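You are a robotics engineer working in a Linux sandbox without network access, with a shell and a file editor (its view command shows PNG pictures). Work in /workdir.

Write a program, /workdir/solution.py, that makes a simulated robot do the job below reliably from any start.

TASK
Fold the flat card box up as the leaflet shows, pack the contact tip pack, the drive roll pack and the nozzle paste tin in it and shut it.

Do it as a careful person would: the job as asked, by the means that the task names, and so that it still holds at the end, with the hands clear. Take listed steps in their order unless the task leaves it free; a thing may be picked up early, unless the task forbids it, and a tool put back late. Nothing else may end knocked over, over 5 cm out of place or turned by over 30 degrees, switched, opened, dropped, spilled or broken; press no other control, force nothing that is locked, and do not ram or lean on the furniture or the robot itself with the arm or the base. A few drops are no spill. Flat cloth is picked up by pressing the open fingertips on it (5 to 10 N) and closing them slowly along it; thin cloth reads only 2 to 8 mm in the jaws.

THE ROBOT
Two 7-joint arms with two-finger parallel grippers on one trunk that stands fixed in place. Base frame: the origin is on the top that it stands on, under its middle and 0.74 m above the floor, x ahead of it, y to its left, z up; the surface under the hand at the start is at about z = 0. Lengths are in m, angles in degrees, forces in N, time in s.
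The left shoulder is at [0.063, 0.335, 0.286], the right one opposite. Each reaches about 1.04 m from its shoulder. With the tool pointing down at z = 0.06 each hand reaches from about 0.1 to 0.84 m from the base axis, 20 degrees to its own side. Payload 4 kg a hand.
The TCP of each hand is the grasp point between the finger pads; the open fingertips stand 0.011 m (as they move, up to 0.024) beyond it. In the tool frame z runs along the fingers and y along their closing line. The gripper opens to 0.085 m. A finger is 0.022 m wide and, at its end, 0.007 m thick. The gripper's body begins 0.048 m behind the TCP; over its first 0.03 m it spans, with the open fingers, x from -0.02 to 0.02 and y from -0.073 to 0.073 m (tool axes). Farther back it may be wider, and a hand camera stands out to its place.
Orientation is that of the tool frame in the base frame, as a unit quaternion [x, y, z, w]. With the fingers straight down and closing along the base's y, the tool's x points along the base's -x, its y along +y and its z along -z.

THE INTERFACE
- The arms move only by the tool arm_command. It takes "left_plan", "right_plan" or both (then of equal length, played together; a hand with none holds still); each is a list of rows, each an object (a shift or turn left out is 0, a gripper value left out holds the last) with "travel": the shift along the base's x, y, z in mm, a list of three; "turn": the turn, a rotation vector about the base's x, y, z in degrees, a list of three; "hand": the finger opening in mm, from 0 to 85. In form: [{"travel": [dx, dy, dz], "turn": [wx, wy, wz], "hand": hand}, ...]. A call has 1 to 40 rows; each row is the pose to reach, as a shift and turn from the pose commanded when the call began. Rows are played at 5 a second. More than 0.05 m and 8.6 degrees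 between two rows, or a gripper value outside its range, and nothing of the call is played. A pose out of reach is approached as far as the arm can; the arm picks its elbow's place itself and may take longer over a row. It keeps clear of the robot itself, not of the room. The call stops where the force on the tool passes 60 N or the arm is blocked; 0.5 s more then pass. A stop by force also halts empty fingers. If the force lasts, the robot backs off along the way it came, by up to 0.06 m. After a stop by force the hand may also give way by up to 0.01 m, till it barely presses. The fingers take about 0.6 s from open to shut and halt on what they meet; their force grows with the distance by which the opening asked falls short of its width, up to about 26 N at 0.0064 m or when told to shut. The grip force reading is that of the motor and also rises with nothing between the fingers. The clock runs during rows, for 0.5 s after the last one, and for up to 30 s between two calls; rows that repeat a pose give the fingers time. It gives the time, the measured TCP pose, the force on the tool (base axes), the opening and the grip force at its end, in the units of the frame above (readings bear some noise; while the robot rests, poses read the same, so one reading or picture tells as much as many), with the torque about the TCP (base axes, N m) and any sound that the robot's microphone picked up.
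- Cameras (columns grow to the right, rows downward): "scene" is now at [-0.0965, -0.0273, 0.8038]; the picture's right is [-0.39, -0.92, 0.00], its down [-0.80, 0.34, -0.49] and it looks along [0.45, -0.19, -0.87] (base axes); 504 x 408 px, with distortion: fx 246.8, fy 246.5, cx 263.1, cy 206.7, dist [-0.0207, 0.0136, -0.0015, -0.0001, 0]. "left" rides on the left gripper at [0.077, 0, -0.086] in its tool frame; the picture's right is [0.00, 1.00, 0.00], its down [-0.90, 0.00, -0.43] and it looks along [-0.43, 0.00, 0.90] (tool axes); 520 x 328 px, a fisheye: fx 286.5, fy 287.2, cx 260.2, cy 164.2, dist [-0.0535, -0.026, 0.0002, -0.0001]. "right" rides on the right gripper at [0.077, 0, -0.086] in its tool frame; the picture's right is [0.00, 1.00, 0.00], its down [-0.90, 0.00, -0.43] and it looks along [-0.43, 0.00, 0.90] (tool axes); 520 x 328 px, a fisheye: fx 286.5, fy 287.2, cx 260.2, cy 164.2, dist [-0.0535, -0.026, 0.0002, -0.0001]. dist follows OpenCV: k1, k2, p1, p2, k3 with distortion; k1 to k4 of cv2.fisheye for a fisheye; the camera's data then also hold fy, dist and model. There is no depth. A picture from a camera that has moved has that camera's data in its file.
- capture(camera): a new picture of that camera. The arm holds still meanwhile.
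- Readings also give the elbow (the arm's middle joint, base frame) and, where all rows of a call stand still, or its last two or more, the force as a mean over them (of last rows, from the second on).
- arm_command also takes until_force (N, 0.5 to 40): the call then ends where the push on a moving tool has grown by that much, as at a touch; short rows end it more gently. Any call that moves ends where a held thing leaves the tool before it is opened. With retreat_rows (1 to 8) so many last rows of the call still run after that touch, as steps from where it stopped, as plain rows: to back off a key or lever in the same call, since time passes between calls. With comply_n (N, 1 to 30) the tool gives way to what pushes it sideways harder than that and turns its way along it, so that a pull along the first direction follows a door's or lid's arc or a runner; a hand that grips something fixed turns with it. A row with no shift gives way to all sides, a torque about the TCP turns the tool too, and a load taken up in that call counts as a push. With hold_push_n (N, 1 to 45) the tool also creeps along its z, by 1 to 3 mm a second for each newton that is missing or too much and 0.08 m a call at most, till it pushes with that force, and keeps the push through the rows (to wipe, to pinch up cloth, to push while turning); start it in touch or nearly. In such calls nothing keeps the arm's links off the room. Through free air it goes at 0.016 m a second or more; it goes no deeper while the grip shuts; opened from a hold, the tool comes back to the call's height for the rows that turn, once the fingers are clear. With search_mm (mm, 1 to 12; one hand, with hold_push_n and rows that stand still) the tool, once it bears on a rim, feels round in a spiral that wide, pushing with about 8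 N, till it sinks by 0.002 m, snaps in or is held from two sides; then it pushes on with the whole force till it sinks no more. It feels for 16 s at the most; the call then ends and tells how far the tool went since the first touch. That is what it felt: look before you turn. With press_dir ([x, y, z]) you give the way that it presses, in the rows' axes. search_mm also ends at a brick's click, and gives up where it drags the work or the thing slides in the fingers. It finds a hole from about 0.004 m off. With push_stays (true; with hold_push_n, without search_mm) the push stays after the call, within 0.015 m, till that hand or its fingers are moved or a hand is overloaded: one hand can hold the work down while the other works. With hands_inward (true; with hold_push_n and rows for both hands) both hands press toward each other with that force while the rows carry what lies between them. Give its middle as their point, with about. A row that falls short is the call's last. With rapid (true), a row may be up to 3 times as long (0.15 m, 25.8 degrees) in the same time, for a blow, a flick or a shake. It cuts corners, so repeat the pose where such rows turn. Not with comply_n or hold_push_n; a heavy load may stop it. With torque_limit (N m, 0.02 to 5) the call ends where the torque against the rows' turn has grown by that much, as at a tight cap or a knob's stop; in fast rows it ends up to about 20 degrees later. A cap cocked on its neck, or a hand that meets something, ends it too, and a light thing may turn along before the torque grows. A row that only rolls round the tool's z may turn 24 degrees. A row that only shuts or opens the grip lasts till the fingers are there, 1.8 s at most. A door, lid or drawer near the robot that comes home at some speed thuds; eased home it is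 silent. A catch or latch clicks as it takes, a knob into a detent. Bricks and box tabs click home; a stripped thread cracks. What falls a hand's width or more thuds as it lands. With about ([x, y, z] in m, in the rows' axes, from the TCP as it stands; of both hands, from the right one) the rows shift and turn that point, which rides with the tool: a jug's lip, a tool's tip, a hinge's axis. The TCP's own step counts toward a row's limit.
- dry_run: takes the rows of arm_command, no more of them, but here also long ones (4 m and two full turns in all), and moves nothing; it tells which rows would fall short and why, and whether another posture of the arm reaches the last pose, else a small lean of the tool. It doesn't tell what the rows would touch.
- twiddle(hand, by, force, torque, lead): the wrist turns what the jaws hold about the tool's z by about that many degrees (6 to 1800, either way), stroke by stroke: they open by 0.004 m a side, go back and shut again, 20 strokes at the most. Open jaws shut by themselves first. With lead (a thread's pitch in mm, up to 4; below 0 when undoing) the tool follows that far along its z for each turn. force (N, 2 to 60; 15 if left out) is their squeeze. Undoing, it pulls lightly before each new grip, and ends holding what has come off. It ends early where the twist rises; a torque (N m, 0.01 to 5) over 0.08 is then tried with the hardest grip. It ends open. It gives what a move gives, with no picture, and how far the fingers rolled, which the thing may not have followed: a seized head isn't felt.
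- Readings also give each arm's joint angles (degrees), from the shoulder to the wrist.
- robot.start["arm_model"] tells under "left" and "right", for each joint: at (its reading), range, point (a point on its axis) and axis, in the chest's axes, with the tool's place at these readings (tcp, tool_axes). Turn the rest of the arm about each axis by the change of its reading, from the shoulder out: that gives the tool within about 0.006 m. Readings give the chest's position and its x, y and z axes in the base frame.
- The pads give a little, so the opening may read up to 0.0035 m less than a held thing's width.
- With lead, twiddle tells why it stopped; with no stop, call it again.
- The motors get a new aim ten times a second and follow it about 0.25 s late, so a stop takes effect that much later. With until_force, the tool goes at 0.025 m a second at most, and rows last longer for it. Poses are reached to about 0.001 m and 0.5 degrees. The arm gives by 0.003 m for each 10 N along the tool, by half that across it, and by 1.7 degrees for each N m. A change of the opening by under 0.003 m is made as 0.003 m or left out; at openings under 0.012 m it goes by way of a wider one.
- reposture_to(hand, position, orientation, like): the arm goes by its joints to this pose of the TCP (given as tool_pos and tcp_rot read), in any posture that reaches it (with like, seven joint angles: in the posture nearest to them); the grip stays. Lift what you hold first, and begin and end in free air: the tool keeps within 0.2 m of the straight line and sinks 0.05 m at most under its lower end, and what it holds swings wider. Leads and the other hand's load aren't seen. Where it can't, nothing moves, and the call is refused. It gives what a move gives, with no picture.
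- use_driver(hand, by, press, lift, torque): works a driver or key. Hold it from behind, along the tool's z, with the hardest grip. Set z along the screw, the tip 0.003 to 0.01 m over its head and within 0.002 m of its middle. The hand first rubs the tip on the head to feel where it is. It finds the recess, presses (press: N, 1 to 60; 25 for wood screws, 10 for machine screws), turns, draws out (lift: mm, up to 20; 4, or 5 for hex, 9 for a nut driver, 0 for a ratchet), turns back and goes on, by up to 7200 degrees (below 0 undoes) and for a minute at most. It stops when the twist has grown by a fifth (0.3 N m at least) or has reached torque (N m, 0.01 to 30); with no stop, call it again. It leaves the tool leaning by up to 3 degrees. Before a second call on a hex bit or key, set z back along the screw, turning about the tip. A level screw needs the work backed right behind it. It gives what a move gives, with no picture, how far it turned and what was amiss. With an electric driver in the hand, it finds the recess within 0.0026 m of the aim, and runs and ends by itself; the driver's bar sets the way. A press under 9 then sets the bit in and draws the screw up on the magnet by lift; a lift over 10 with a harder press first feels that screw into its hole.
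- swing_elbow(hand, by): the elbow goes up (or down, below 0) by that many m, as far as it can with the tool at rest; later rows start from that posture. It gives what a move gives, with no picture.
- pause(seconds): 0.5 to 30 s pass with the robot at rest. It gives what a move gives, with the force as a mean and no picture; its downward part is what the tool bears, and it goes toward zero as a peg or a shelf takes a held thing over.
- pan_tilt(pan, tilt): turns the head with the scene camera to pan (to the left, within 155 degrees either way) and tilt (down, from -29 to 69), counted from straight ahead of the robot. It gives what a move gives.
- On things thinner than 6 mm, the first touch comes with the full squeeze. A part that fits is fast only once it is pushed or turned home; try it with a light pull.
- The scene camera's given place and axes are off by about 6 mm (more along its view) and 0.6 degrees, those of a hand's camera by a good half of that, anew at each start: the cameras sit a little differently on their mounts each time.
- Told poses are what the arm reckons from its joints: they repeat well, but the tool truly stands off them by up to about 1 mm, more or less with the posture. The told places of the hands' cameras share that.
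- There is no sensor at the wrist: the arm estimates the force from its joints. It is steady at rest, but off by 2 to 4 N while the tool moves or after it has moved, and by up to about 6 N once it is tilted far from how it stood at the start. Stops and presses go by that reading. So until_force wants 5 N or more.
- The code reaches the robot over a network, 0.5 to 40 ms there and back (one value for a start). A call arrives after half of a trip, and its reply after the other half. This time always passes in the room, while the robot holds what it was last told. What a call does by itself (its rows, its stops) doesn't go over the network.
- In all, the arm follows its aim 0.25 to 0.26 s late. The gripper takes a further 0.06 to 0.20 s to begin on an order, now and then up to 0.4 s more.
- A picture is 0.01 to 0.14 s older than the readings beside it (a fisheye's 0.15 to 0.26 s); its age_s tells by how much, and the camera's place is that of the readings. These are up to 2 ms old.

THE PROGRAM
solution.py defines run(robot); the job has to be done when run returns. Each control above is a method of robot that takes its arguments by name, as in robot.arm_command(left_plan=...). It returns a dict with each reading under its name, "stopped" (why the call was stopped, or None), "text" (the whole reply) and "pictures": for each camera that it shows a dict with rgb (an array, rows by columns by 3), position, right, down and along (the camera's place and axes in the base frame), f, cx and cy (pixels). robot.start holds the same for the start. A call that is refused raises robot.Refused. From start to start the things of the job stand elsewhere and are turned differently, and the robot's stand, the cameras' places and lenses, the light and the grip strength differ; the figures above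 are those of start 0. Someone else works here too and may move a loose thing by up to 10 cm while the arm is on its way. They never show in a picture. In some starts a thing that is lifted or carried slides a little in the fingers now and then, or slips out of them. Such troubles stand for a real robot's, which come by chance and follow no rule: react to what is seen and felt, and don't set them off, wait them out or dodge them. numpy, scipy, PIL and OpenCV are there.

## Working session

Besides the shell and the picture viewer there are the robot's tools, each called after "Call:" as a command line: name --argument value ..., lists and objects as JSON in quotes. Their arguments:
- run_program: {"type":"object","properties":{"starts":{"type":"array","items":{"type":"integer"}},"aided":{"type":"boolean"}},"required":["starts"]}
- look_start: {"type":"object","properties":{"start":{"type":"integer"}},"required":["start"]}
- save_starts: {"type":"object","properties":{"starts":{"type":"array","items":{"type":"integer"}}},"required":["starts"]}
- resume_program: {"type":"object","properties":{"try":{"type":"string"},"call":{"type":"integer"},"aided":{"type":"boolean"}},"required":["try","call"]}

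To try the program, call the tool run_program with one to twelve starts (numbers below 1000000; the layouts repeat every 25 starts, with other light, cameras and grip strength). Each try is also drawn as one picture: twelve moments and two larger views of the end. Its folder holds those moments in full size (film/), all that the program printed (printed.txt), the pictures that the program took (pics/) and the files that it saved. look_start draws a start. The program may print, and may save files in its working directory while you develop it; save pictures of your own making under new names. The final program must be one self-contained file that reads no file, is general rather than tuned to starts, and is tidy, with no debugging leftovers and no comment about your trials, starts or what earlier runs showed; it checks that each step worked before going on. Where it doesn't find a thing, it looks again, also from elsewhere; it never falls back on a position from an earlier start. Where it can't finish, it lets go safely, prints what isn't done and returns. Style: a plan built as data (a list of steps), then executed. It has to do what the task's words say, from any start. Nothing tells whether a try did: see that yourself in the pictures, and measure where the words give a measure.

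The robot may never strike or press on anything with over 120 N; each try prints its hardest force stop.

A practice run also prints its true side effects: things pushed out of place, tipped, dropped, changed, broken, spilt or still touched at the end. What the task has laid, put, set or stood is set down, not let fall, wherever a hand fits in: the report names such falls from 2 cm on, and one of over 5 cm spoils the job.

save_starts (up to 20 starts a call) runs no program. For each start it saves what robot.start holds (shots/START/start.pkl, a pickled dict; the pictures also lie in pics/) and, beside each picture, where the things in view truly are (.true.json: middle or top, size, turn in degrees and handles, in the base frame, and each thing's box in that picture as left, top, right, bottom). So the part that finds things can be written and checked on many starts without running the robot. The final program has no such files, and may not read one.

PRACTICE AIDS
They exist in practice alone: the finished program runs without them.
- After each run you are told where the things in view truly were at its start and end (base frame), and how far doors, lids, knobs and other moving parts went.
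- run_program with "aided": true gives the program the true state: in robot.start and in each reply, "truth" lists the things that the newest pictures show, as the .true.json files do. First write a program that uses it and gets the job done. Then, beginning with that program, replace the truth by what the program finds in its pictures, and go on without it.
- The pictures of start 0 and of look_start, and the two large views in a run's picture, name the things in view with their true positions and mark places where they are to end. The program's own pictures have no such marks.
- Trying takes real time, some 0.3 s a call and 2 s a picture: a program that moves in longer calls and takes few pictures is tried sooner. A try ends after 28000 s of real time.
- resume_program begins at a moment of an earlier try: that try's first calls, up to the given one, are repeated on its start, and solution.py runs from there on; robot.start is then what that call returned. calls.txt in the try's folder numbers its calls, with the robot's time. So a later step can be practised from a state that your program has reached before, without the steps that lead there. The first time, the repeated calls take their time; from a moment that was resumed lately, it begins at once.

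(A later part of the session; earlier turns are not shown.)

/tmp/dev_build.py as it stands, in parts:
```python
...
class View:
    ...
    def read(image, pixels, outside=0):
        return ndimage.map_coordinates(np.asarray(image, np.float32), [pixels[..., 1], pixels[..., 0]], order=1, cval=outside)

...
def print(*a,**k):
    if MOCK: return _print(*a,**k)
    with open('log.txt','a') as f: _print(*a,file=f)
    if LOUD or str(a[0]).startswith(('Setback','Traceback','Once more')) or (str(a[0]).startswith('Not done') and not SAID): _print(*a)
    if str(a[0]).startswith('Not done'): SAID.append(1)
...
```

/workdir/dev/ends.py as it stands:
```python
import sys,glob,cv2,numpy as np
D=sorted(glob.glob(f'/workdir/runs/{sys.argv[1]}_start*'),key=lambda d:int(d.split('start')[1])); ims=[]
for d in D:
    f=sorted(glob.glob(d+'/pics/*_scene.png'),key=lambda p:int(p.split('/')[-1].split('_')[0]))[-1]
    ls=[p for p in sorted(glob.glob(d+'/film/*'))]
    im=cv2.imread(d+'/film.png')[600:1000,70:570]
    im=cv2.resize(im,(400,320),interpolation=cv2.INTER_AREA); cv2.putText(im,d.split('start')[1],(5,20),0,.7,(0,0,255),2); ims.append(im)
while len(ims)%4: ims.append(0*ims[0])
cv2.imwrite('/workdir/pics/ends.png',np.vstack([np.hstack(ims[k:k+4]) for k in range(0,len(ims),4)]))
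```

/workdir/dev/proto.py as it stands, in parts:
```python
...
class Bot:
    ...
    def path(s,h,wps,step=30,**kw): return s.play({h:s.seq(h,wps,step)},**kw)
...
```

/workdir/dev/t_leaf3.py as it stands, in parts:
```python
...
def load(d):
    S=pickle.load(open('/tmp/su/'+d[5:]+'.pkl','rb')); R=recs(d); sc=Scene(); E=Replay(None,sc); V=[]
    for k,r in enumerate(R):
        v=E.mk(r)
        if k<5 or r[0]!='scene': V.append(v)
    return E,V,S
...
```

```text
truly, at the end (base frame, m): flat card box middle [0.32, -0.376, 0.002], turned 146.0 degrees; flat card box left lid wing middle [0.385, -0.425, 0.034], turned to 91.5 degrees (shut 90.0, open 0.0); flat card box left side middle [0.392, -0.424, 0.028], turned to 89.8 degrees (shut 90.0, open 0.0); flat card box back wall middle [0.277, -0.44, 0.028], turned to 87.7 degrees (shut 90.0, open 0.0); flat card box lid middle [0.316, -0.382, 0.054], turned to 92.9 degrees (shut 90.0, open 0.0); leaflet middle [0.45, -0.132, 0.133], turned -49.0 degrees; flat card box wall top middle [0.361, -0.315, 0.055], turned to 79.9 degrees (shut 90.0, open 0.0); flat card box lid flap middle [0.357, -0.322, 0.031], turned to 86.9 degrees (shut 90.0, open 0.0); flat card box inner wall middle [0.359, -0.318, 0.03], turned to 99.2 degrees (shut 90.0, open 0.0); flat card box front wall middle [0.363, -0.312, 0.028], turned to 89.6 degrees (shut 90.0, open 0.0); flat card box right side middle [0.248, -0.327, 0.028], turned to 90.0 degrees (shut 90.0, open 0.0)
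truly, parts that move: flat card box inner wall turns from 90 (shut) to 0 (open) degrees: -0 at the start, -0 to 108.8 on the way, 99.2 at the end; flat card box left front ear turns from 90 (shut) to 0 (open) degrees: -0 at the start, -72.4 to 172 on the way, 89.6 at the end; flat card box wall top turns from 90 (shut) to 0 (open) degrees: -0 at the start, -0 to 92.2 on the way, 79.9 at the end; flat card box front wall turns from 90 (shut) to 0 (open) degrees: -0 at the start, -0.1 to 90.5 on the way, 89.6 at the end; flat card box right back ear turns from 90 (shut) to 0 (open) degrees: 0 at the start, -69.3 to 172 on the way, 90.5 at the end; flat card box right side turns from 90 (shut) to 0 (open) degrees: -0 at the start, -0 to 158.2 on the way, 90 at the end; flat card box left side turns from 90 (shut) to 0 (open) degrees: -0 at the start, -0 to 159.1 on the way, 89.8 at the end; flat card box right front ear turns from 90 (shut) to 0 (open) degrees: -0 at the start, -69.4 to 172 on the way, 89.6 at the end
Done: raise the right side
Done: raise the left side
Done: fold the left back ear in
Done: fold the right front ear in
Done: fold the left front ear in
Done: fold the right back ear in
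Done: roll the front wall over the ears and lock it
Done: bend the lid's flap up as a handle
Done: fold the back wall up and lay the lid back
Done: fold the lid's flap
Done: fold the lid's right wing
Setback: the box is not where it was
Once more: fold the lid's left wing
Done: fold the lid's left wing
Done: pack the contact tip pack
Done: pack the drive roll pack
Done: pack the nozzle paste tin
Done: shut the lid and tuck it in

start 941137: the program ran to its end; ended at 985 s after 673 calls; force stops 0; side effects: none; picture: runs/104_start941137/film.png
truly, at the start (base frame, m): flat card box middle [0.281, -0.35, 0.002], turned 39.0 degrees; contact tip pack middle [0.43, -0.714, 0.009], turned -146.0 degrees; flat card box inside top [0.28, -0.348, 0.003], turned 39.0 degrees; drive roll pack middle [0.393, -0.583, 0.009], turned -179.0 degrees; nozzle paste tin middle [0.612, -0.625, 0.01], turned -98.0 degrees; leaflet middle [0.491, -0.062, 0.133], turned -47.0 degrees; flat card box left front ear middle [0.258, -0.5, 0.002], turned to -0.0 degrees (shut 90.0, open 0.0); flat card box right back ear middle [0.305, -0.199, 0.002], turned to 0.0 degrees (shut 90.0, open 0.0); flat card box right side middle [0.369, -0.278, 0.002], turned to -0.0 degrees (shut 90.0, open 0.0); flat card box right lid wing middle [0.232, -0.126, 0.002], turned to 0.0 degrees (shut 90.0, open 0.0); flat card box inner wall middle [0.384, -0.476, 0.002], turned to -0.0 degrees (shut 90.0, open 0.0); flat card box left side middle [0.193, -0.421, 0.002], turned to -0.0 degrees (shut 90.0, open 0.0); flat card box wall top middle [0.365, -0.453, 0.002], turned to -0.0 degrees (shut 90.0, open 0.0); flat card box right front ear middle [0.434, -0.358, 0.002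], turned to -0.0 degrees (shut 90.0, open 0.0)
truly, at the end (base frame, m): leaflet middle [0.491, -0.062, 0.133], turned -47.0 degrees; flat card box wall top middle [0.372, -0.334, 0.055], turned to 80.4 degrees (shut 90.0, open 0.0); flat card box front wall middle [0.374, -0.337, 0.028], turned to 89.6 degrees (shut 90.0, open 0.0); flat card box inner wall middle [0.37, -0.331, 0.03], turned to 98.7 degrees (shut 90.0, open 0.0); flat card box lid flap middle [0.367, -0.328, 0.031], turned to 87.0 degrees (shut 90.0, open 0.0); flat card box left side middle [0.259, -0.332, 0.028], turned to 90.8 degrees (shut 90.0, open 0.0); flat card box left lid wing middle [0.26, -0.326, 0.034], turned to 92.6 degrees (shut 90.0, open 0.0); flat card box lid middle [0.321, -0.272, 0.054], turned to 92.8 degrees (shut 90.0, open 0.0); flat card box right lid wing middle [0.385, -0.223, 0.034], turned to 92.9 degrees (shut 90.0, open 0.0); flat card box right side middle [0.392, -0.222, 0.028], turned to 90.1 degrees (shut 90.0, open 0.0); flat card box back wall middle [0.276, -0.218, 0.028], turned to 87.7 degrees (shut 90.0, open 0.0)
truly, parts that move: flat card box left front ear turns from 90 (shut) to 0 (open) degrees: -0 at the start, -72.1 to 172 on the way, 89.6 at the end; flat card box right back ear turns from 90 (shut) to 0 (open) degrees: 0 at the start, -75.8 to 172 on the way, 90.3 at the end; flat card box right side turns from 90 (shut) to 0 (open) degrees: -0 at the start, -0 to 160.2 on the way, 90.1 at the end; flat card box right lid wing turns from 90 (shut) to 0 (open) degrees: 0 at the start, 0 to 158.5 on the way, 92.9 at the end; flat card box inner wall turns from 90 (shut) to 0 (open) degrees: -0 at the start, -0 to 109.3 on the way, 98.7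 at the end; flat card box left side turns from 90 (shut) to 0 (open) degrees: -0 at the start, -0 to 159 on the way, 90.8 at the end; flat card box wall top turns from 90 (shut) to 0 (open) degrees: -0 at the start, -0 to 90 on the way, 80.4 at the end; flat card box right front ear turns from 90 (shut) to 0 (open) degrees: -0 at the start, -75.8 to 172 on the way, 89.6 at the end
Done: raise the right side
Done: raise the left side
Done: fold the left front ear in
Done: fold the right back ear in
Done: fold the left back ear in
Done: fold the right front ear in
Done: roll the front wall over the ears and lock it
Done: bend the lid's flap up as a handle
Done: fold the back wall up and lay the lid back
Done: fold the lid's flap
Done: fold the lid's right wing
Done: fold the lid's left wing
Done: pack the contact tip pack
Done: pack the drive roll pack
Done: pack the nozzle paste tin
Done: shut the lid and tuck it in

start 761289: the program ran to its end; ended at 1002 s after 661 calls; force stops 0; side effects: none; picture: runs/104_start761289/film.png
truly, at the start (base frame, m): flat card box middle [0.301, -0.362, 0.002], turned 66.0 degrees; contact tip pack middle [0.337, -0.615, 0.009], turned 99.0 degrees; flat card box inside top [0.299, -0.362, 0.003], turned 66.0 degrees; drive roll pack middle [0.418, -0.551, 0.009], turned 99.0 degrees; nozzle paste tin middle [0.485, -0.642, 0.01], turned -180.0 degrees; leaflet middle [0.561, -0.154, 0.133], turned -33.0 degrees; flat card box wall top middle [0.423, -0.416, 0.002], turned to -0.0 degrees (shut 90.0, open 0.0); flat card box inner wall middle [0.45, -0.428, 0.002], turned to -0.0 degrees (shut 90.0, open 0.0); flat card box front wall middle [0.396, -0.404, 0.002], turned to -0.0 degrees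 (shut 90.0, open 0.0); flat card box left front ear middle [0.349, -0.507, 0.002], turned to -0.0 degrees (shut 90.0, open 0.0); flat card box left side middle [0.256, -0.466, 0.002], turned to -0.0 degrees (shut 90.0, open 0.0); flat card box right front ear middle [0.44, -0.3, 0.002], turned to -0.0 degrees (shut 90.0, open 0.0); flat card box right side middle [0.347, -0.259, 0.002], turned to -0.0 degrees (shut 90.0, open 0.0); flat card box back wall middle [0.206, -0.321, 0.002], turned to -0.0 degrees (shut 90.0, open 0.0); flat card box left back ear middle [0.162, -0.425, 0.002], turned to 0.0 degrees (shut 90.0, open 0.0); flat card box right back ear middle [0.253, -0.218, 0.002], turned to 0.0 degrees (shut 90.0, open 0.0)
truly, at the end (base frame, m): flat card box left side middle [0.284, -0.396, 0.028], turned to 90.7 degrees (shut 90.0, open 0.0); leaflet middle [0.561, -0.154, 0.133], turned -33.0 degrees; flat card box left lid wing middle [0.284, -0.39, 0.032], turned to 92.3 degrees (shut 90.0, open 0.0); flat card box wall top middle [0.397, -0.383, 0.055], turned to 81.6 degrees (shut 90.0, open 0.0); flat card box front wall middle [0.399, -0.385, 0.028], turned to 89.5 degrees (shut 90.0, open 0.0); flat card box inner wall middle [0.394, -0.381, 0.029], turned to 97.5 degrees (shut 90.0, open 0.0); flat card box lid middle [0.337, -0.328, 0.052], turned to 94.0 degrees (shut 90.0, open 0.0)
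truly, parts that move: flat card box wall top turns from 90 (shut) to 0 (open) degrees: -0 at the start, -0 to 95 on the way, 81.6 at the end; flat card box inner wall turns from 90 (shut) to 0 (open) degrees: -0 at the start, -0 to 109.8 on the way, 97.5 at the end; flat card box front wall turns from 90 (shut) to 0 (open) degrees: -0 at the start, -0 to 90.5 on the way, 89.5 at the end; flat card box left front ear turns from 90 (shut) to 0 (open) degrees: -0 at the start, -72.5 to 172.1 on the way, 89.6 at the end; flat card box left side turns from 90 (shut) to 0 (open) degrees: -0 at the start, -0 to 159.2 on the way, 90.7 at the end; flat card box right front ear turns from 90 (shut) to 0 (open) degrees: -0 at the start, -75.7 to 172.1 on the way, 89.6 at the end; flat card box right side turns from 90 (shut) to 0 (open) degrees: -0 at the start, -0 to 160.1 on the way, 89.6 at the end; flat card box back wall turns from 90 (shut) to 0 (open) degrees: -0 at the start, -0.1 to 90.5 on the way, 87.8 at the end
Done: raise the right side
Done: raise the left side
Done: fold the right back ear in
Done: fold the right front ear in
Done: fold the left front ear in
Done: fold the left back ear in
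Done: roll the front wall over the ears and lock it
Done: bend the lid's flap up as a handle
Done: fold the back wall up and lay the lid back
Done: fold the lid's left wing
Done: fold the lid's flap
Done: fold the lid's right wing
Done: pack the contact tip pack
Setback: the arm stopped in row 3 (right hand): the held thing left the tool; the commanded pose is now the measured one
Once more: pack the drive roll pack
Done: pack the drive roll pack
Done: pack the nozzle paste tin
Done: shut the lid and tuck it in

start 385943: the program ran to its end; ended at 1278 s after 789 calls; force stops 0; side effects: none; picture: runs/104_start385943/film.png
truly, at the start (base frame, m): flat card box middle [0.095, -0.137, 0.002], turned -179.0 degrees; contact tip pack middle [0.225, 0.176, 0.009], turned 38.0 degrees; flat card box inside top [0.095, -0.138, 0.003], turned -179.0 degrees; drive roll pack middle [0.099, 0.143, 0.009], turned 174.0 degrees; nozzle paste tin middle [0.004, 0.205, 0.01], turned -13.0 degrees; flat card box left front ear middle [0.207, -0.033, 0.002], turned to -0.0 degrees (shut 90.0, open 0.0); flat card box left side middle [0.208, -0.136, 0.002], turned to -0.0 degrees (shut 90.0, open 0.0); flat card box wall top middle [0.094, -0.004, 0.002], turned to -0.0 degrees (shut 90.0, open 0.0); flat card box inner wall middle [0.093, 0.026, 0.002], turned to -0.0 degrees (shut 90.0, open 0.0); flat card box front wall middle [0.094, -0.033, 0.002], turned to -0.0 degrees (shut 90.0, open 0.0); flat card box left back ear middle [0.209, -0.238, 0.002], turned to 0.0 degrees (shut 90.0, open 0.0)
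truly, at the end (base frame, m): flat card box middle [0.247, -0.096, 0.002], turned 91.0 degrees; contact tip pack middle [-0.119, 0.299, 0.009], turned 38.0 degrees; flat card box inside top [0.246, -0.096, 0.003], turned 91.0 degrees; drive roll pack middle [0.095, 0.076, 0.009], turned 175.0 degrees; flat card box left front ear middle [0.321, -0.151, 0.028], turned to 91.9 degrees (shut 90.0, open 0.0); flat card box left side middle [0.249, -0.182, 0.028], turned to 90.0 degrees (shut 90.0, open 0.0); flat card box wall top middle [0.381, -0.093, 0.002], turned to -0.0 degrees (shut 90.0, open 0.0); flat card box inner wall middle [0.41, -0.092, 0.002], turned to -0.0 degrees (shut 90.0, open 0.0); flat card box front wall middle [0.351, -0.094, 0.002], turned to 0.1 degrees (shut 90.0, open 0.0); flat card box left back ear middle [0.177, -0.155, 0.028], turned to 92.1 degrees (shut 90.0, open 0.0); flat card box right front ear middle [0.318, -0.038, 0.027], turned to 91.9 degrees (shut 90.0, open 0.0); flat card box right side middle [0.245, -0.01, 0.028], turned to 91.1 degrees (shut 90.0, open 0.0); flat card box back wall middle [0.144, -0.098, 0.002], turned to 0.2 degrees (shut 90.0, open 0.0); flat card box left lid wing middle [0.045, -0.203, 0.002], turned to 0.0 degrees (shut 90.0, open 0.0)
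truly, parts that move: flat card box left front ear turns from 90 (shut) to 0 (open) degrees: -0 at the start, -72.5 to 172 on the way, 91.9 at the end; flat card box left side turns from 90 (shut) to 0 (open) degrees: -0 at the start, -0 to 159.1 on the way, 90 at the end; flat card box wall top turns from 90 (shut) to 0 (open) degrees: -0 at the start, -0 to -0 on the way, -0 at the end; flat card box inner wall turns from 90 (shut) to 0 (open) degrees: -0 at the start, -0 to -0 on the way, -0 at the end; flat card box front wall turns from 90 (shut) to 0 (open) degrees: -0 at the start, -0 to 0.1 on the way, 0.1 at the end; flat card box left back ear turns from 90 (shut) to 0 (open) degrees: 0 at the start, -72.4 to 172 on the way, 92.1 at the end; flat card box left lid wing turns from 90 (shut) to 0 (open) degrees: 0 at the start, 0 to 0 on the way, 0 at the end; flat card box back wall turns from 90 (shut) to 0 (open) degrees: -0 at the start, -0.1 to 0.4 on the way, 0.2 at the end
Done: raise the left side
Done: raise the right side
Done: fold the left front ear in
Done: fold the left back ear in
Done: fold the right front ear in
Setback: the arm stopped in row 3 (right hand): the held thing left the tool; the commanded pose is now the measured one
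Setback: the fingers did not close on the drive roll pack
Done: set the contact tip pack aside
Once more: set the nozzle paste tin aside
Setback: the arm stopped (right hand): the held thing left the tool; the commanded pose is now the measured one
Setback: the nozzle paste tin is nowhere to be seen
Setback: the nozzle paste tin is nowhere to be seen
Setback: the nozzle paste tin is nowhere to be seen
Setback: the nozzle paste tin is nowhere to be seen
Setback: the nozzle paste tin is nowhere to be seen
Once more: set the nozzle paste tin aside
Setback: the nozzle paste tin is no longer there
Setback: the nozzle paste tin is nowhere to be seen
Not done: set the drive roll pack aside
Not done: set the nozzle paste tin aside
Not done: fold the right back ear in
Not done: roll the front wall over the ears and lock it
Not done: bend the lid's flap up as a handle
Not done: fold the back wall up and lay the lid back
Not done: fold the lid's right wing
Not done: fold the lid's left wing
Not done: fold the lid's flap
Not done: pack the contact tip pack
Not done: pack the drive roll pack
Not done: pack the nozzle paste tin
Not done: shut the lid and tuck it in
```

```bash
cd /workdir; export OMP_NUM_THREADS=1 OPENBLAS_NUM_THREADS=1; python3 dev/ends.py 104; python3 - <<'E'
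from PIL import Image, ImageDraw
import glob,os,re,json
import numpy as np
s='104_start385943'
fs=sorted(glob.glob(f'runs/{s}/pics/*.png'),key=lambda f:int(os.path.basename(f).split('_')[0]))
out=[]
for f in fs:
    a=np.asarray(Image.open(f).convert('RGB')).astype(float)
    red=(a[...,0]>2.2*a[...,1])&(a[...,0]>2.2*a[...,2])&(a[...,0]>50)
    if int(os.path.basename(f).split('_')[0])>250: out.append(f'{os.path.basename(f)[:-4]}:{int(red.sum())}')
print(' '.join(out))
E
```

```text
254_left:0 255_scene:1658 262_left:155 263_scene:1652 268_left:18 269_scene:1646 276_left:0 277_scene:1660 284_left:36 285_right:0 286_scene:1634 299_left:0 300_right:0 301_scene:1654 309_right:3111 310_scene:412 321_right:971 322_scene:459 328_right:1541 329_scene:465 338_right:1046 339_scene:465 344_right:135 345_scene:142 364_right:2872 365_scene:349 381_right:0 382_scene:246 386_scene:2686 389_scene:1425 392_scene:22 395_scene:925 398_scene:4570 406_left:0 407_scene:61 413_right:13 414_scene:755 420_left:0 421_scene:399 427_right:0 428_scene:1962 433_scene:2749 436_scene:792 439_scene:25 442_scene:958 445_scene:4645 452_left:0 453_scene:625 458_right:19 459_scene:726 466_left:0 467_scene:393 473_right:52 474_scene:2385 479_right:105 480_scene:602 486_right:0 487_scene:1945 495_right:275 496_scene:885 501_scene:2807 504_scene:1377 507_scene:23 510_scene:984 513_scene:4700 520_left:0 521_scene:171 527_right:18 528_scene:778 535_left:0 536_scene:386 542_right:0 543_scene:1960 549_right:57 550_scene:618 558_right:347 559_scene:947 564_scene:2702 567_scene:1402 570_scene:25 573_scene:954 576_scene:4604 583_left:0 584_scene:51 590_right:13 591_scene:756 598_left:0 599_scene:360 605_right:0 606_scene:1967 612_right:74 613_scene:631 621_right:349 622_scene:913 627_scene:2728 630_scene:1407 633_scene:28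 636_scene:962 639_scene:4665 646_left:0 647_scene:562 653_right:17 654_scene:800 661_left:0 662_scene:350 668_right:0 669_scene:1985 675_right:116 676_scene:616 681_scene:2754 684_scene:1388 687_scene:26 690_scene:983 693_scene:4493 699_left:0 700_scene:0 705_right:16 706_scene:773 712_left:0 713_scene:355 719_right:0 720_scene:1967 726_right:74 727_scene:645 735_right:309 736_scene:903 743_left:286 744_scene:0 750_right:70 751_scene:72 755_right:0 756_scene:88 763_scene:2656 766_scene:879 769_scene:26 772_scene:956 775_scene:4423 780_left:0 781_scene:19 787_right:16 788_scene:755 795_left:0 796_scene:349 802_right:0 803_scene:1973 809_right:111 810_scene:636 818_right:282 819_scene:947
```

View /workdir/runs/104_start385943/film.png

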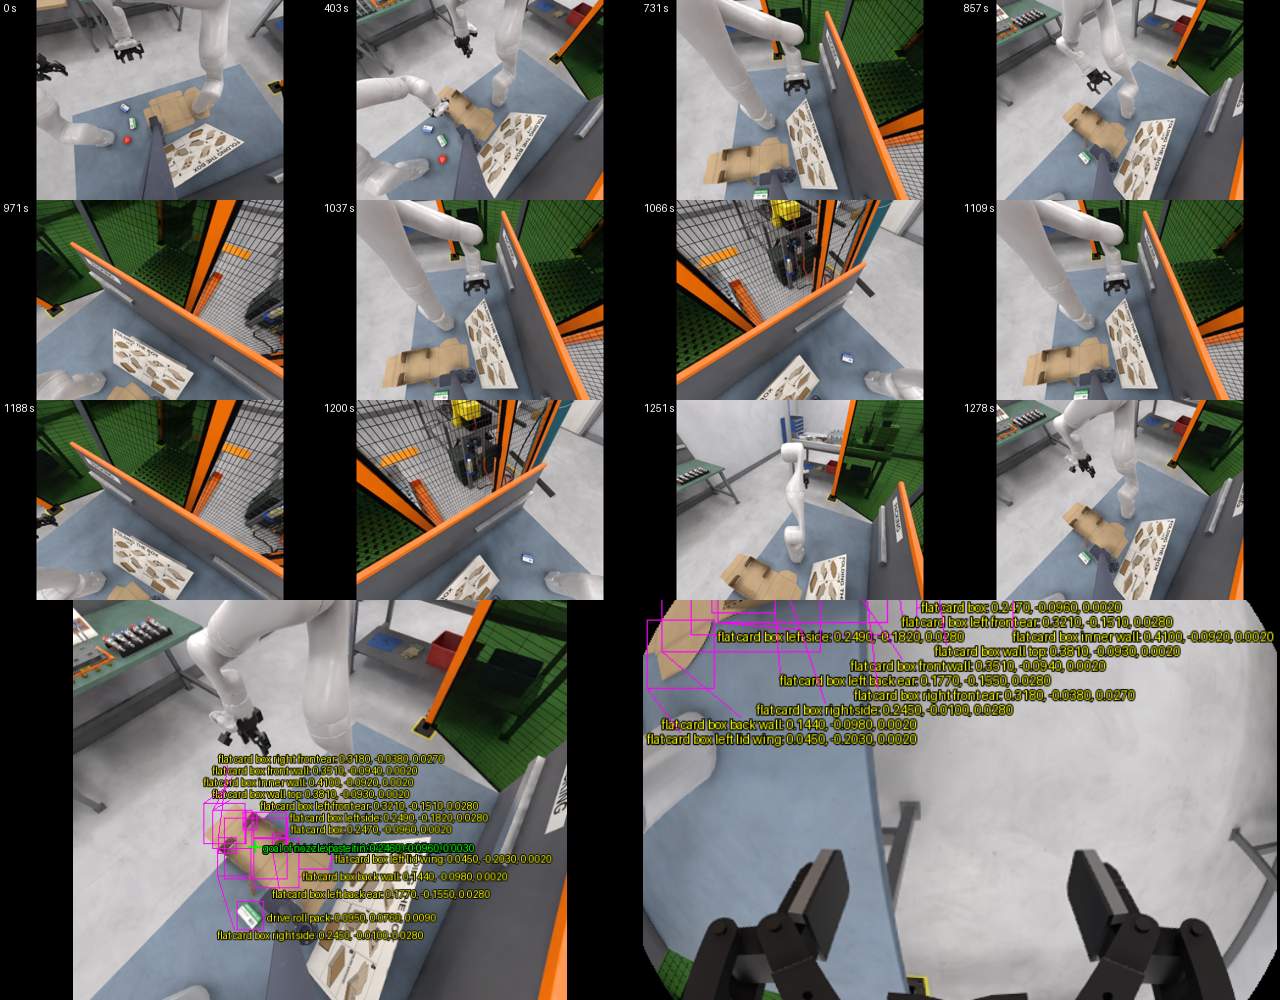

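```bash
cd /workdir && python3 - <<'E'
from PIL import Image, ImageDraw
import glob,os,json
s='104_start385943'
d=f'runs/{s}/pics/'
names=['364_right','381_right','495_right','558_right','735_right','743_left','750_right','755_right','479_right']
W,H=520,328
im=Image.new('RGB',(W*3,H*3))
for i,n in enumerate(names):
    p=Image.open(d+n+'.png'); j=json.load(open(d+n+'.json')); ImageDraw.Draw(p).text((5,5),n+' '+str(j['position']),fill='yellow'); im.paste(p,((i%3)*W,(i//3)*H))
im.save('pics/s385943.png')
pics=sorted({int(os.path.basename(f).split('_')[0]) for f in glob.glob(f'runs/{s}/pics/*.png')})[1:]
lines=open(f'runs/{s}/calls.txt').read().splitlines()
caps=[i for i,l in enumerate(lines) if 'capture' in l]
k=caps[pics.index(364)]
print(s,'; '.join(lines[k-1:k+22]))
E
```

```text
104_start385943 332 538.5 s pause; 333 538.5 s capture; 334 538.5 s capture; 335 539.6 s arm_command; 336 541.3 s arm_command; 337 542.9 s arm_command; 338 544.0 s arm_command; 339 548.2 s reposture_to; 340 549.4 s reposture_to; 341 555.3 s reposture_to; 342 561.4 s reposture_to; 343 564.8 s reposture_to; 344 568.3 s reposture_to; 345 571.6 s reposture_to; 346 575.0 s reposture_to; 347 576.3 s arm_command; 348 577.3 s pause; 349 577.3 s capture; 350 577.4 s capture; 351 580.8 s reposture_to; 352 584.1 s pan_tilt; 353 585.1 s pause; 354 585.1 s capture
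```

View /workdir/pics/s385943.png

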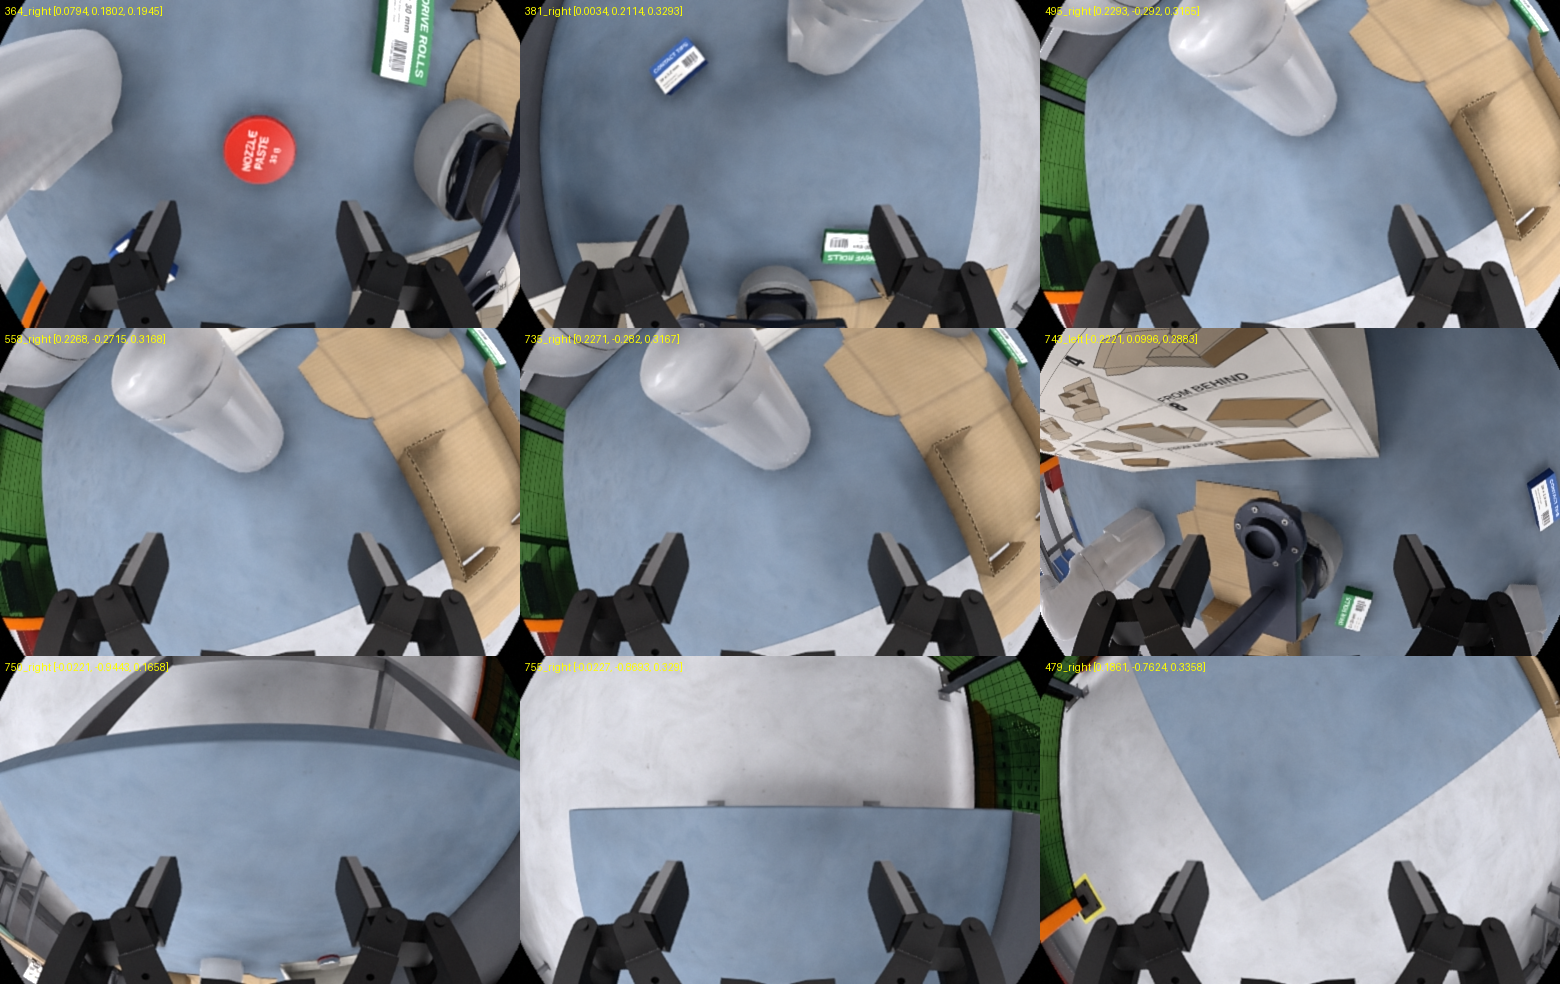

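```bash
cd /workdir && python3 - <<'E'
from PIL import Image, ImageDraw
import glob,os,json
s='104_start385943'
d=f'runs/{s}/pics/'
im=Image.new('RGB',(1560,328*3+60))
p=Image.open(d+'750_right.png').crop((240,268,400,328)).resize((960,360),Image.BICUBIC); im.paste(p,(0,0))
for i,n in enumerate(['406_left','420_left','413_right','427_right','473_right','780_left']):
    p=Image.open(d+n+'.png'); j=json.load(open(d+n+'.json')); ImageDraw.Draw(p).text((5,5),n+' '+str(j['position']),fill='yellow'); im.paste(p,((i%3)*520,380+(i//3)*328))
p=Image.open(d+'398_scene.png').resize((445,360)); im.paste(p,(1000,0))
im.save('pics/s385943b.png')
print(json.load(open(d+'750_right.json')))
E
grep -n "^class Cell" -A190 solution.py
```

```text
{'position': [-0.0221, -0.9443, 0.1658], 'right': [-1.0, 0.0014, 0.0023], 'down': [0.0027, 0.7006, 0.7136], 'along': [-0.0007, 0.7136, -0.7006], 'f': 286.5, 'cx': 260.2, 'cy': 164.2, 'fy': 287.2, 'dist': [-0.0535, -0.026, 0.0002, -0.0001], 'model': 'fisheye', 'age_s': 0.159}
1870:class Cell:
1871-    """The robot at its bench."""
1872-
1873-    def __init__(self, robot):
1874-        self.rig, self.scene = Rig(robot), Scene()
1875-        self.eyes = Eyes(self.rig, self.scene)
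1876-        self.shape = {}      # the angles that the steps done so far are meant to leave
1877-        self.packed = {}     # the items in the box, in the box frame
1878-        # Each hand first looks at the blank from two sides, which shows how its camera sits.
1879-        self.first_looks = [(hand, None) for hand in HANDS]
1880-
1881-    def lift(self, hand, height=80):
1882-        """Takes the load off the hand and raises it clear of the box, aslant if the arm cannot go straight up."""
1883-        rig, here = self.rig, self.rig.measured(hand)
1884-        if here[2, 3] > height - 5:
1885-            return
1886-        with suppress(OutOfReach):
1887-            return rig.move(hand, here, shifted(here, 5 * Z), shifted(here, (height - here[2, 3]) * Z), step=15)
1888-        shifts = np.array([turn(Z, bearing) @ vec(side, 0, height - rig.aim[hand][2, 3])
1889-                           for side in (25, 50) for bearing in range(0, 360, 45)])
1890-        bodies = rig.body(hand) + shifts[:, None]
1891-        room = np.minimum((self.scene.distance(bodies) - BALL_RADII).min(1), body_gap(bodies, rig.body(OTHER[hand])[None])[:, 0])
1892-        for k in np.argsort(norm(shifts) - np.minimum(room, 20) * 2):
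1893-            if room[k] > 0 and rig.can_shift(hand, shifts[k]):
1894-                with suppress(OutOfReach):
1895-                    return rig.nudge(hand, shifts[k], step=15)
1896-
1897-    def park(self, hand, bodies):
1898-        """Takes the arm to the nearest resting place on its own side that is well clear of the bodies."""
1899-        side = np.sign(SHOULDER[hand][1])
1900-        rests = [Way(pose(SHOULDER[hand] * vec(1, 1, 0) + turn(Z, side * bearing) @ vec(radius, 0, 0) + height * Z,
1901-                          upright(turn(Z, side * bearing + spin) @ X))[None], 85)
1902-                 for radius, height, bearing, spin in product((240, 330, 450), (200, 340), range(-100, 141, 20), range(0, 360, 90))]
1903-        postures = np.array([way.joints[0] for way in rate(hand, rests, np.eye(4), self.scene) if way.merit > 0.8])
1904-        gap = body_gap(body_balls(hand, postures, 85), np.concatenate([bodies, self.rig.body(OTHER[hand])[None]])).min(1)
1905-        cost = norm((postures - self.rig.posture(hand)) * Router.WEIGHTS) + 3 * np.maximum(100 - gap, 0)
1906-        for _ in range(6):
1907-            posture = postures[cost.argmin()]
1908-            if self.rig.travel(hand, posture, self.scene, 400):
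1909-                return
1910-            cost += np.maximum(120 - 2 * norm((postures - posture) * Router.WEIGHTS), 0)
1911-        raise NoRoute(f"the {hand} arm has no way to a resting place")
1912-
1913-    def go(self, *ways):
1914-        """Takes the arms to where their ways begin; an arm that has none gets out of the way."""
1915-        for hand in HANDS:
1916-            self.lift(hand)
1917-        for attempt in range(3):
1918-            with suppress(NoRoute):
1919-                if attempt == 2:
1920-                    self.stand_clear()
1921-                for way in ways[::-1] if attempt or len(ways) == 1 else ():
1922-                    other, bodies = OTHER[way.hand], body_balls(way.hand, way.joints, way.opening)
1923-                    if attempt or body_gap(bodies, self.rig.body(other)[None]).min() < 45:
1924-                        self.park(other, bodies)
1925-                for order in (ways, ways[::-1])[:len(ways)]:
1926-                    if all(self.rig.travel(way.hand, way.joints[0], self.scene, 1500 if attempt else 300) for way in order):
1927-                        return
1928-        raise NoRoute("there is no free route for the arms")
1929-
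1930-    def stand_clear(self):
1931-        """Takes both arms away from where they are, and out of the head's sight of the box."""
1932-        for hand in HANDS:
1933-            self.lift(hand, 170)
1934-        box = self.scene.box
1935-        sight = [] if box is None else [np.linspace(HEAD, apply(box, y * Y), len(BALL_RADII)) for y in (-90, 200)]
1936-        waiting = [] if self.scene.bench is None else list(HANDS)
1937-        for hand in HANDS + HANDS[:1]:
1938-            if hand in waiting:
1939-                with suppress(NoRoute):
1940-                    self.park(hand, np.array(sight or [self.rig.body(hand)]))
1941-                    waiting.remove(hand)
1942-
1943-    def view(self, point, distance, hands=HANDS, unlike=None):
1944-        """Takes a hand to where its camera looks down on the point, turned away from an earlier view; gives the way."""
1945-        ways = viewing_ways(point, distance)
1946-        if unlike:
1947-            ways = [replace(way, cost=way.cost + 0.6 * way.poses[0][:3, 0] @ unlike.poses[0][:3, 0]) for way in ways]
1948-        way = best_single(ways, np.eye(4), self.scene, hands)
1949-        if way:
1950-            self.go(way)
1951-            self.rig.grip(way.hand, way.opening)
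1952-        return way
1953-
1954-    def take_stock(self):
1955-        """Looks for all that is not known well enough to go on."""
1956-        eyes = self.eyes
1957-        if eyes.lost:
1958-            if eyes.panorama:
1959-                self.stand_clear()
1960-            eyes.survey()
1961-        while self.first_looks:
1962-            hand, unlike = self.first_looks[0]
1963-            way = self.view(apply(self.scene.box, 65 * Y), 330, [hand], unlike)
1964-            self.first_looks[:1] = [(hand, way)] if way and not unlike else []
1965-            eyes.panorama.append(eyes.watch_box([hand])[0])
1966-            if not self.first_looks:
1967-                eyes.sharpen()
1968-        if eyes.handled:
1969-            eyes.watch_box(HANDS)
1970-        for name in ITEMS:
1971-            if name not in self.scene.items and name not in self.packed:
1972-                self.search(name)
1973-        for name, frame in list(self.scene.items.items()):
1974-            if "front" in self.shape and np.abs(unapply(self.scene.box, frame[:3, 3])).max() < 68:
1975-                self.packed[name] = np.linalg.inv(self.scene.box) @ self.scene.items.pop(name)
1976-
1977-    def search(self, name):
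1978-        """Looks for the item where it last was, then with the head, and then wherever the bench has not been seen bare."""
1979-        def is_near(point):
1980-            way = self.view(point, 330)
1981-            return way and self.eyes.spot_item(name, point, [way.hand])
1982-
1983-        if name in self.eyes.last_seen and is_near(self.eyes.last_seen.pop(name)[:3, 3]):
1984-            return
1985-        self.stand_clear()
1986-        self.eyes.look_round()
1987-        if not self.eyes.note_items(self.eyes.panorama, [name]) and not any(map(is_near, self.eyes.likely_places(name))):
1988-            raise Trouble(f"the {name} is nowhere to be seen")
1989-
1990-    def inspect(self, creases):
1991-        """Looks at the panels of these creases from close by and from several sides, as long as one is in doubt."""
1992-        way = None
1993-        for _ in range(3):
1994-            name = next((name for name in creases if name in self.eyes.unseen), None)
1995-            if name:
1996-                middle = apply(self.scene.box @ panel_frames(self.scene.angles)[name], PANELS[name].outline.mean(0))
1997-                way = self.view(middle, 270, unlike=way)
1998-                self.eyes.watch_box(HANDS)
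1999-
2000-    def grips(self):
2001-        """Ways to take hold of the box for a slide, and whether they can turn it."""
2002-        walls = [name for name in (("side", 1), ("side", -1), "front") if name in self.shape]
2003-        return (pinching_ways(walls), True) if walls else (holding_ways((0,), (30, 55), [], (0, 12, 26)), False)
2004-
2005-    def slide(self, goal):
2006-        grips, pinch = self.grips()
2007-        way = find_slide(self.scene.box, goal, grips, self.scene)
2008-        if way is None:
2009-            raise Trouble("the box cannot be slid to its place")
2010-        self.go(way)
2011-        self.rig.grip(way.hand, way.opening)
2012-        self.eyes.watch_box([way.hand], within=12)
2013-        (slide_by_wall if pinch else drag_flat)(self.rig, way.hand, way.detail["grip"], self.scene.box, goal)
2014-        self.scene.box = goal
2015-        self.eyes.doubt(shift=10 if pinch else 40, yaw=3 if pinch else 8)
2016-        self.eyes.watch_box([way.hand])
2017-
2018-    def prepare(self, steps, later, choosy):
2019-        """Picks one of the steps and how to do it. If none goes well where the box lies, slides it.
2020-
2021-        A choosy search leaves out cramped places and awkward postures."""
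2022-        jobs, least = [step.job(self.shape, self.scene) for step in steps], 0.3 if choosy else FAIR
2023-        for wanted in (GOOD, 0.3, least, least, least):
2024-            choices = [job.choose(self.scene.box, self.scene) for job in jobs]
2025-            step, choice = max(zip(steps, choices), key=lambda option: option[1].merit)
2026-            if choice.merit > wanted or not jobs[0].moves_with_box:
2027-                break
2028-            shape = {name: angle for done in [self.shape] + [step.result for step in steps] for name, angle in done.items()}
2029-            slides = Stations(self.scene, *self.grips()).find(
2030-                jobs, [step.job(shape, self.scene) for step in later], max(choice.merit + 0.12, least), 28 * choosy)
2031-            if not slides:
2032-                break
2033-            for slide in slides:
2034-                self.slide(slide.detail["goal"])
2035-            choice = Choice()
2036-        if choice.merit < least:
2037-            return step, Choice()
2038-        return step, choice
2039-
2040-    def take_hold(self, choice, force):
2041-        """Brings both hands over the box, looks at it once more and presses it down with one of them."""
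2042-        rig, hold = self.rig, choice.hold
2043-        self.go(hold, choice.work)
2044-        rig.play({hand: [(rig.aim[hand], 0)] for hand in HANDS if rig.opening(hand) > 2} or {hold.hand: [rig.aim[hold.hand]]})
2045-        self.eyes.watch_box(HANDS, within=12)
2046-        rig.move(hold.hand, self.scene.box @ hold.poses[0], shifted(self.scene.box @ hold.poses[1], 6 * Z))
2047-        rig.bear(hold.hand, self.scene.box @ hold.poses[1], -force * Z, 12)
2048-
2049-    def let_go(self):
2050-        """Frees both hands from whatever they touch or pinch. One that is in the other's way gets a second turn."""
2051-        for hand in HANDS + HANDS[:1]:
2052-            with suppress(Trouble):
2053-                if 1 < self.rig.opening(hand) < 15:
2054-                    self.rig.move(hand, self.rig.measured(hand), (self.rig.measured(hand), 30))
2055-                self.lift(hand)
2056-
2057-
2058-# ---------------------------------------------------------------- the steps
2059-
2060-FLOOR_SPOTS = (-50, -25, 0, 25, 50)
```

View /workdir/pics/s385943b.png

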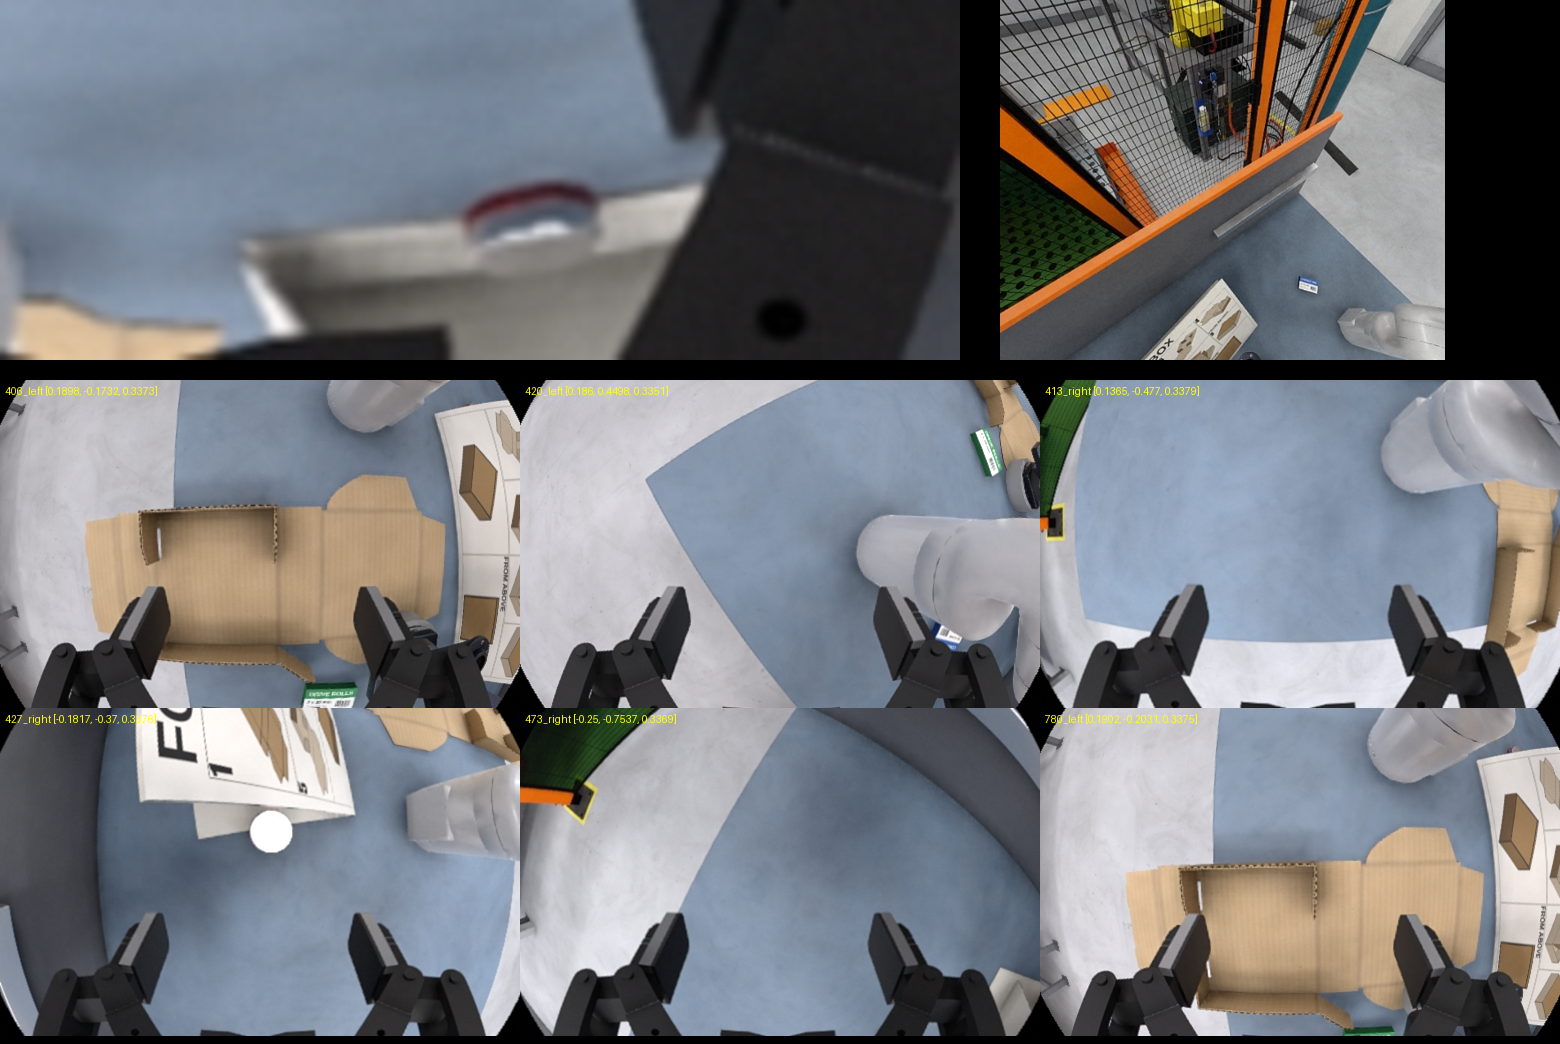

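```bash
cd /workdir && grep -l "left the tool" runs/09[5-9]*/printed.txt runs/10*/printed.txt | while read f; do echo "$f: $(grep -A1 'left the tool' $f | grep -v 'left the tool' | grep -v '^--' | cut -c1-60 | tr '\n' '|')"; done; wc -l src/*.py; cat src/f_*.py | sed -n 1,235p
```

```text
runs/095_start12286/printed.txt: Once more: pack the drive roll pack|
runs/095_start7156/printed.txt: Once more: pack the contact tip pack|
runs/097_start1000/printed.txt: Once more: set the contact tip pack aside|
runs/097_start2026/printed.txt: Once more: pack the contact tip pack|Once more: pack the contact tip pack|Once more: pack the contact tip pack|Once more: pack the contact tip pack|
runs/097_start213/printed.txt: Once more: pack the nozzle paste tin|
runs/099_start37007/printed.txt: Once more: pack the contact tip pack|
runs/101_start55000/printed.txt: Once more: set the drive roll pack aside|
runs/101_start57002/printed.txt: Once more: pack the contact tip pack|
runs/101_start61006/printed.txt: Once more: fold the left back ear in|
runs/103_start77009/printed.txt: Once more: pack the drive roll pack|
runs/103_start84005/printed.txt: Setback: the nozzle paste tin is nowhere to be seen|
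runs/103_start86023/printed.txt: Once more: set the drive roll pack aside|Once more: pack the contact tip pack|
runs/104_start385943/printed.txt: Setback: the fingers did not close on the drive roll pack|Setback: the nozzle paste tin is nowhere to be seen|
runs/104_start761289/printed.txt: Once more: pack the drive roll pack|
   139 src/a_geometry.py
   103 src/b_arm.py
   146 src/c_world.py
   332 src/d_plan.py
   171 src/e_rig.py
   228 src/f1_view.py
   211 src/f2_outline.py
   193 src/f3_eyes.py
   362 src/g_ops.py
   193 src/h_cell.py
   373 src/i_steps.py
  2451 totalcat: 'src/f_*.py': No such file or directory
```

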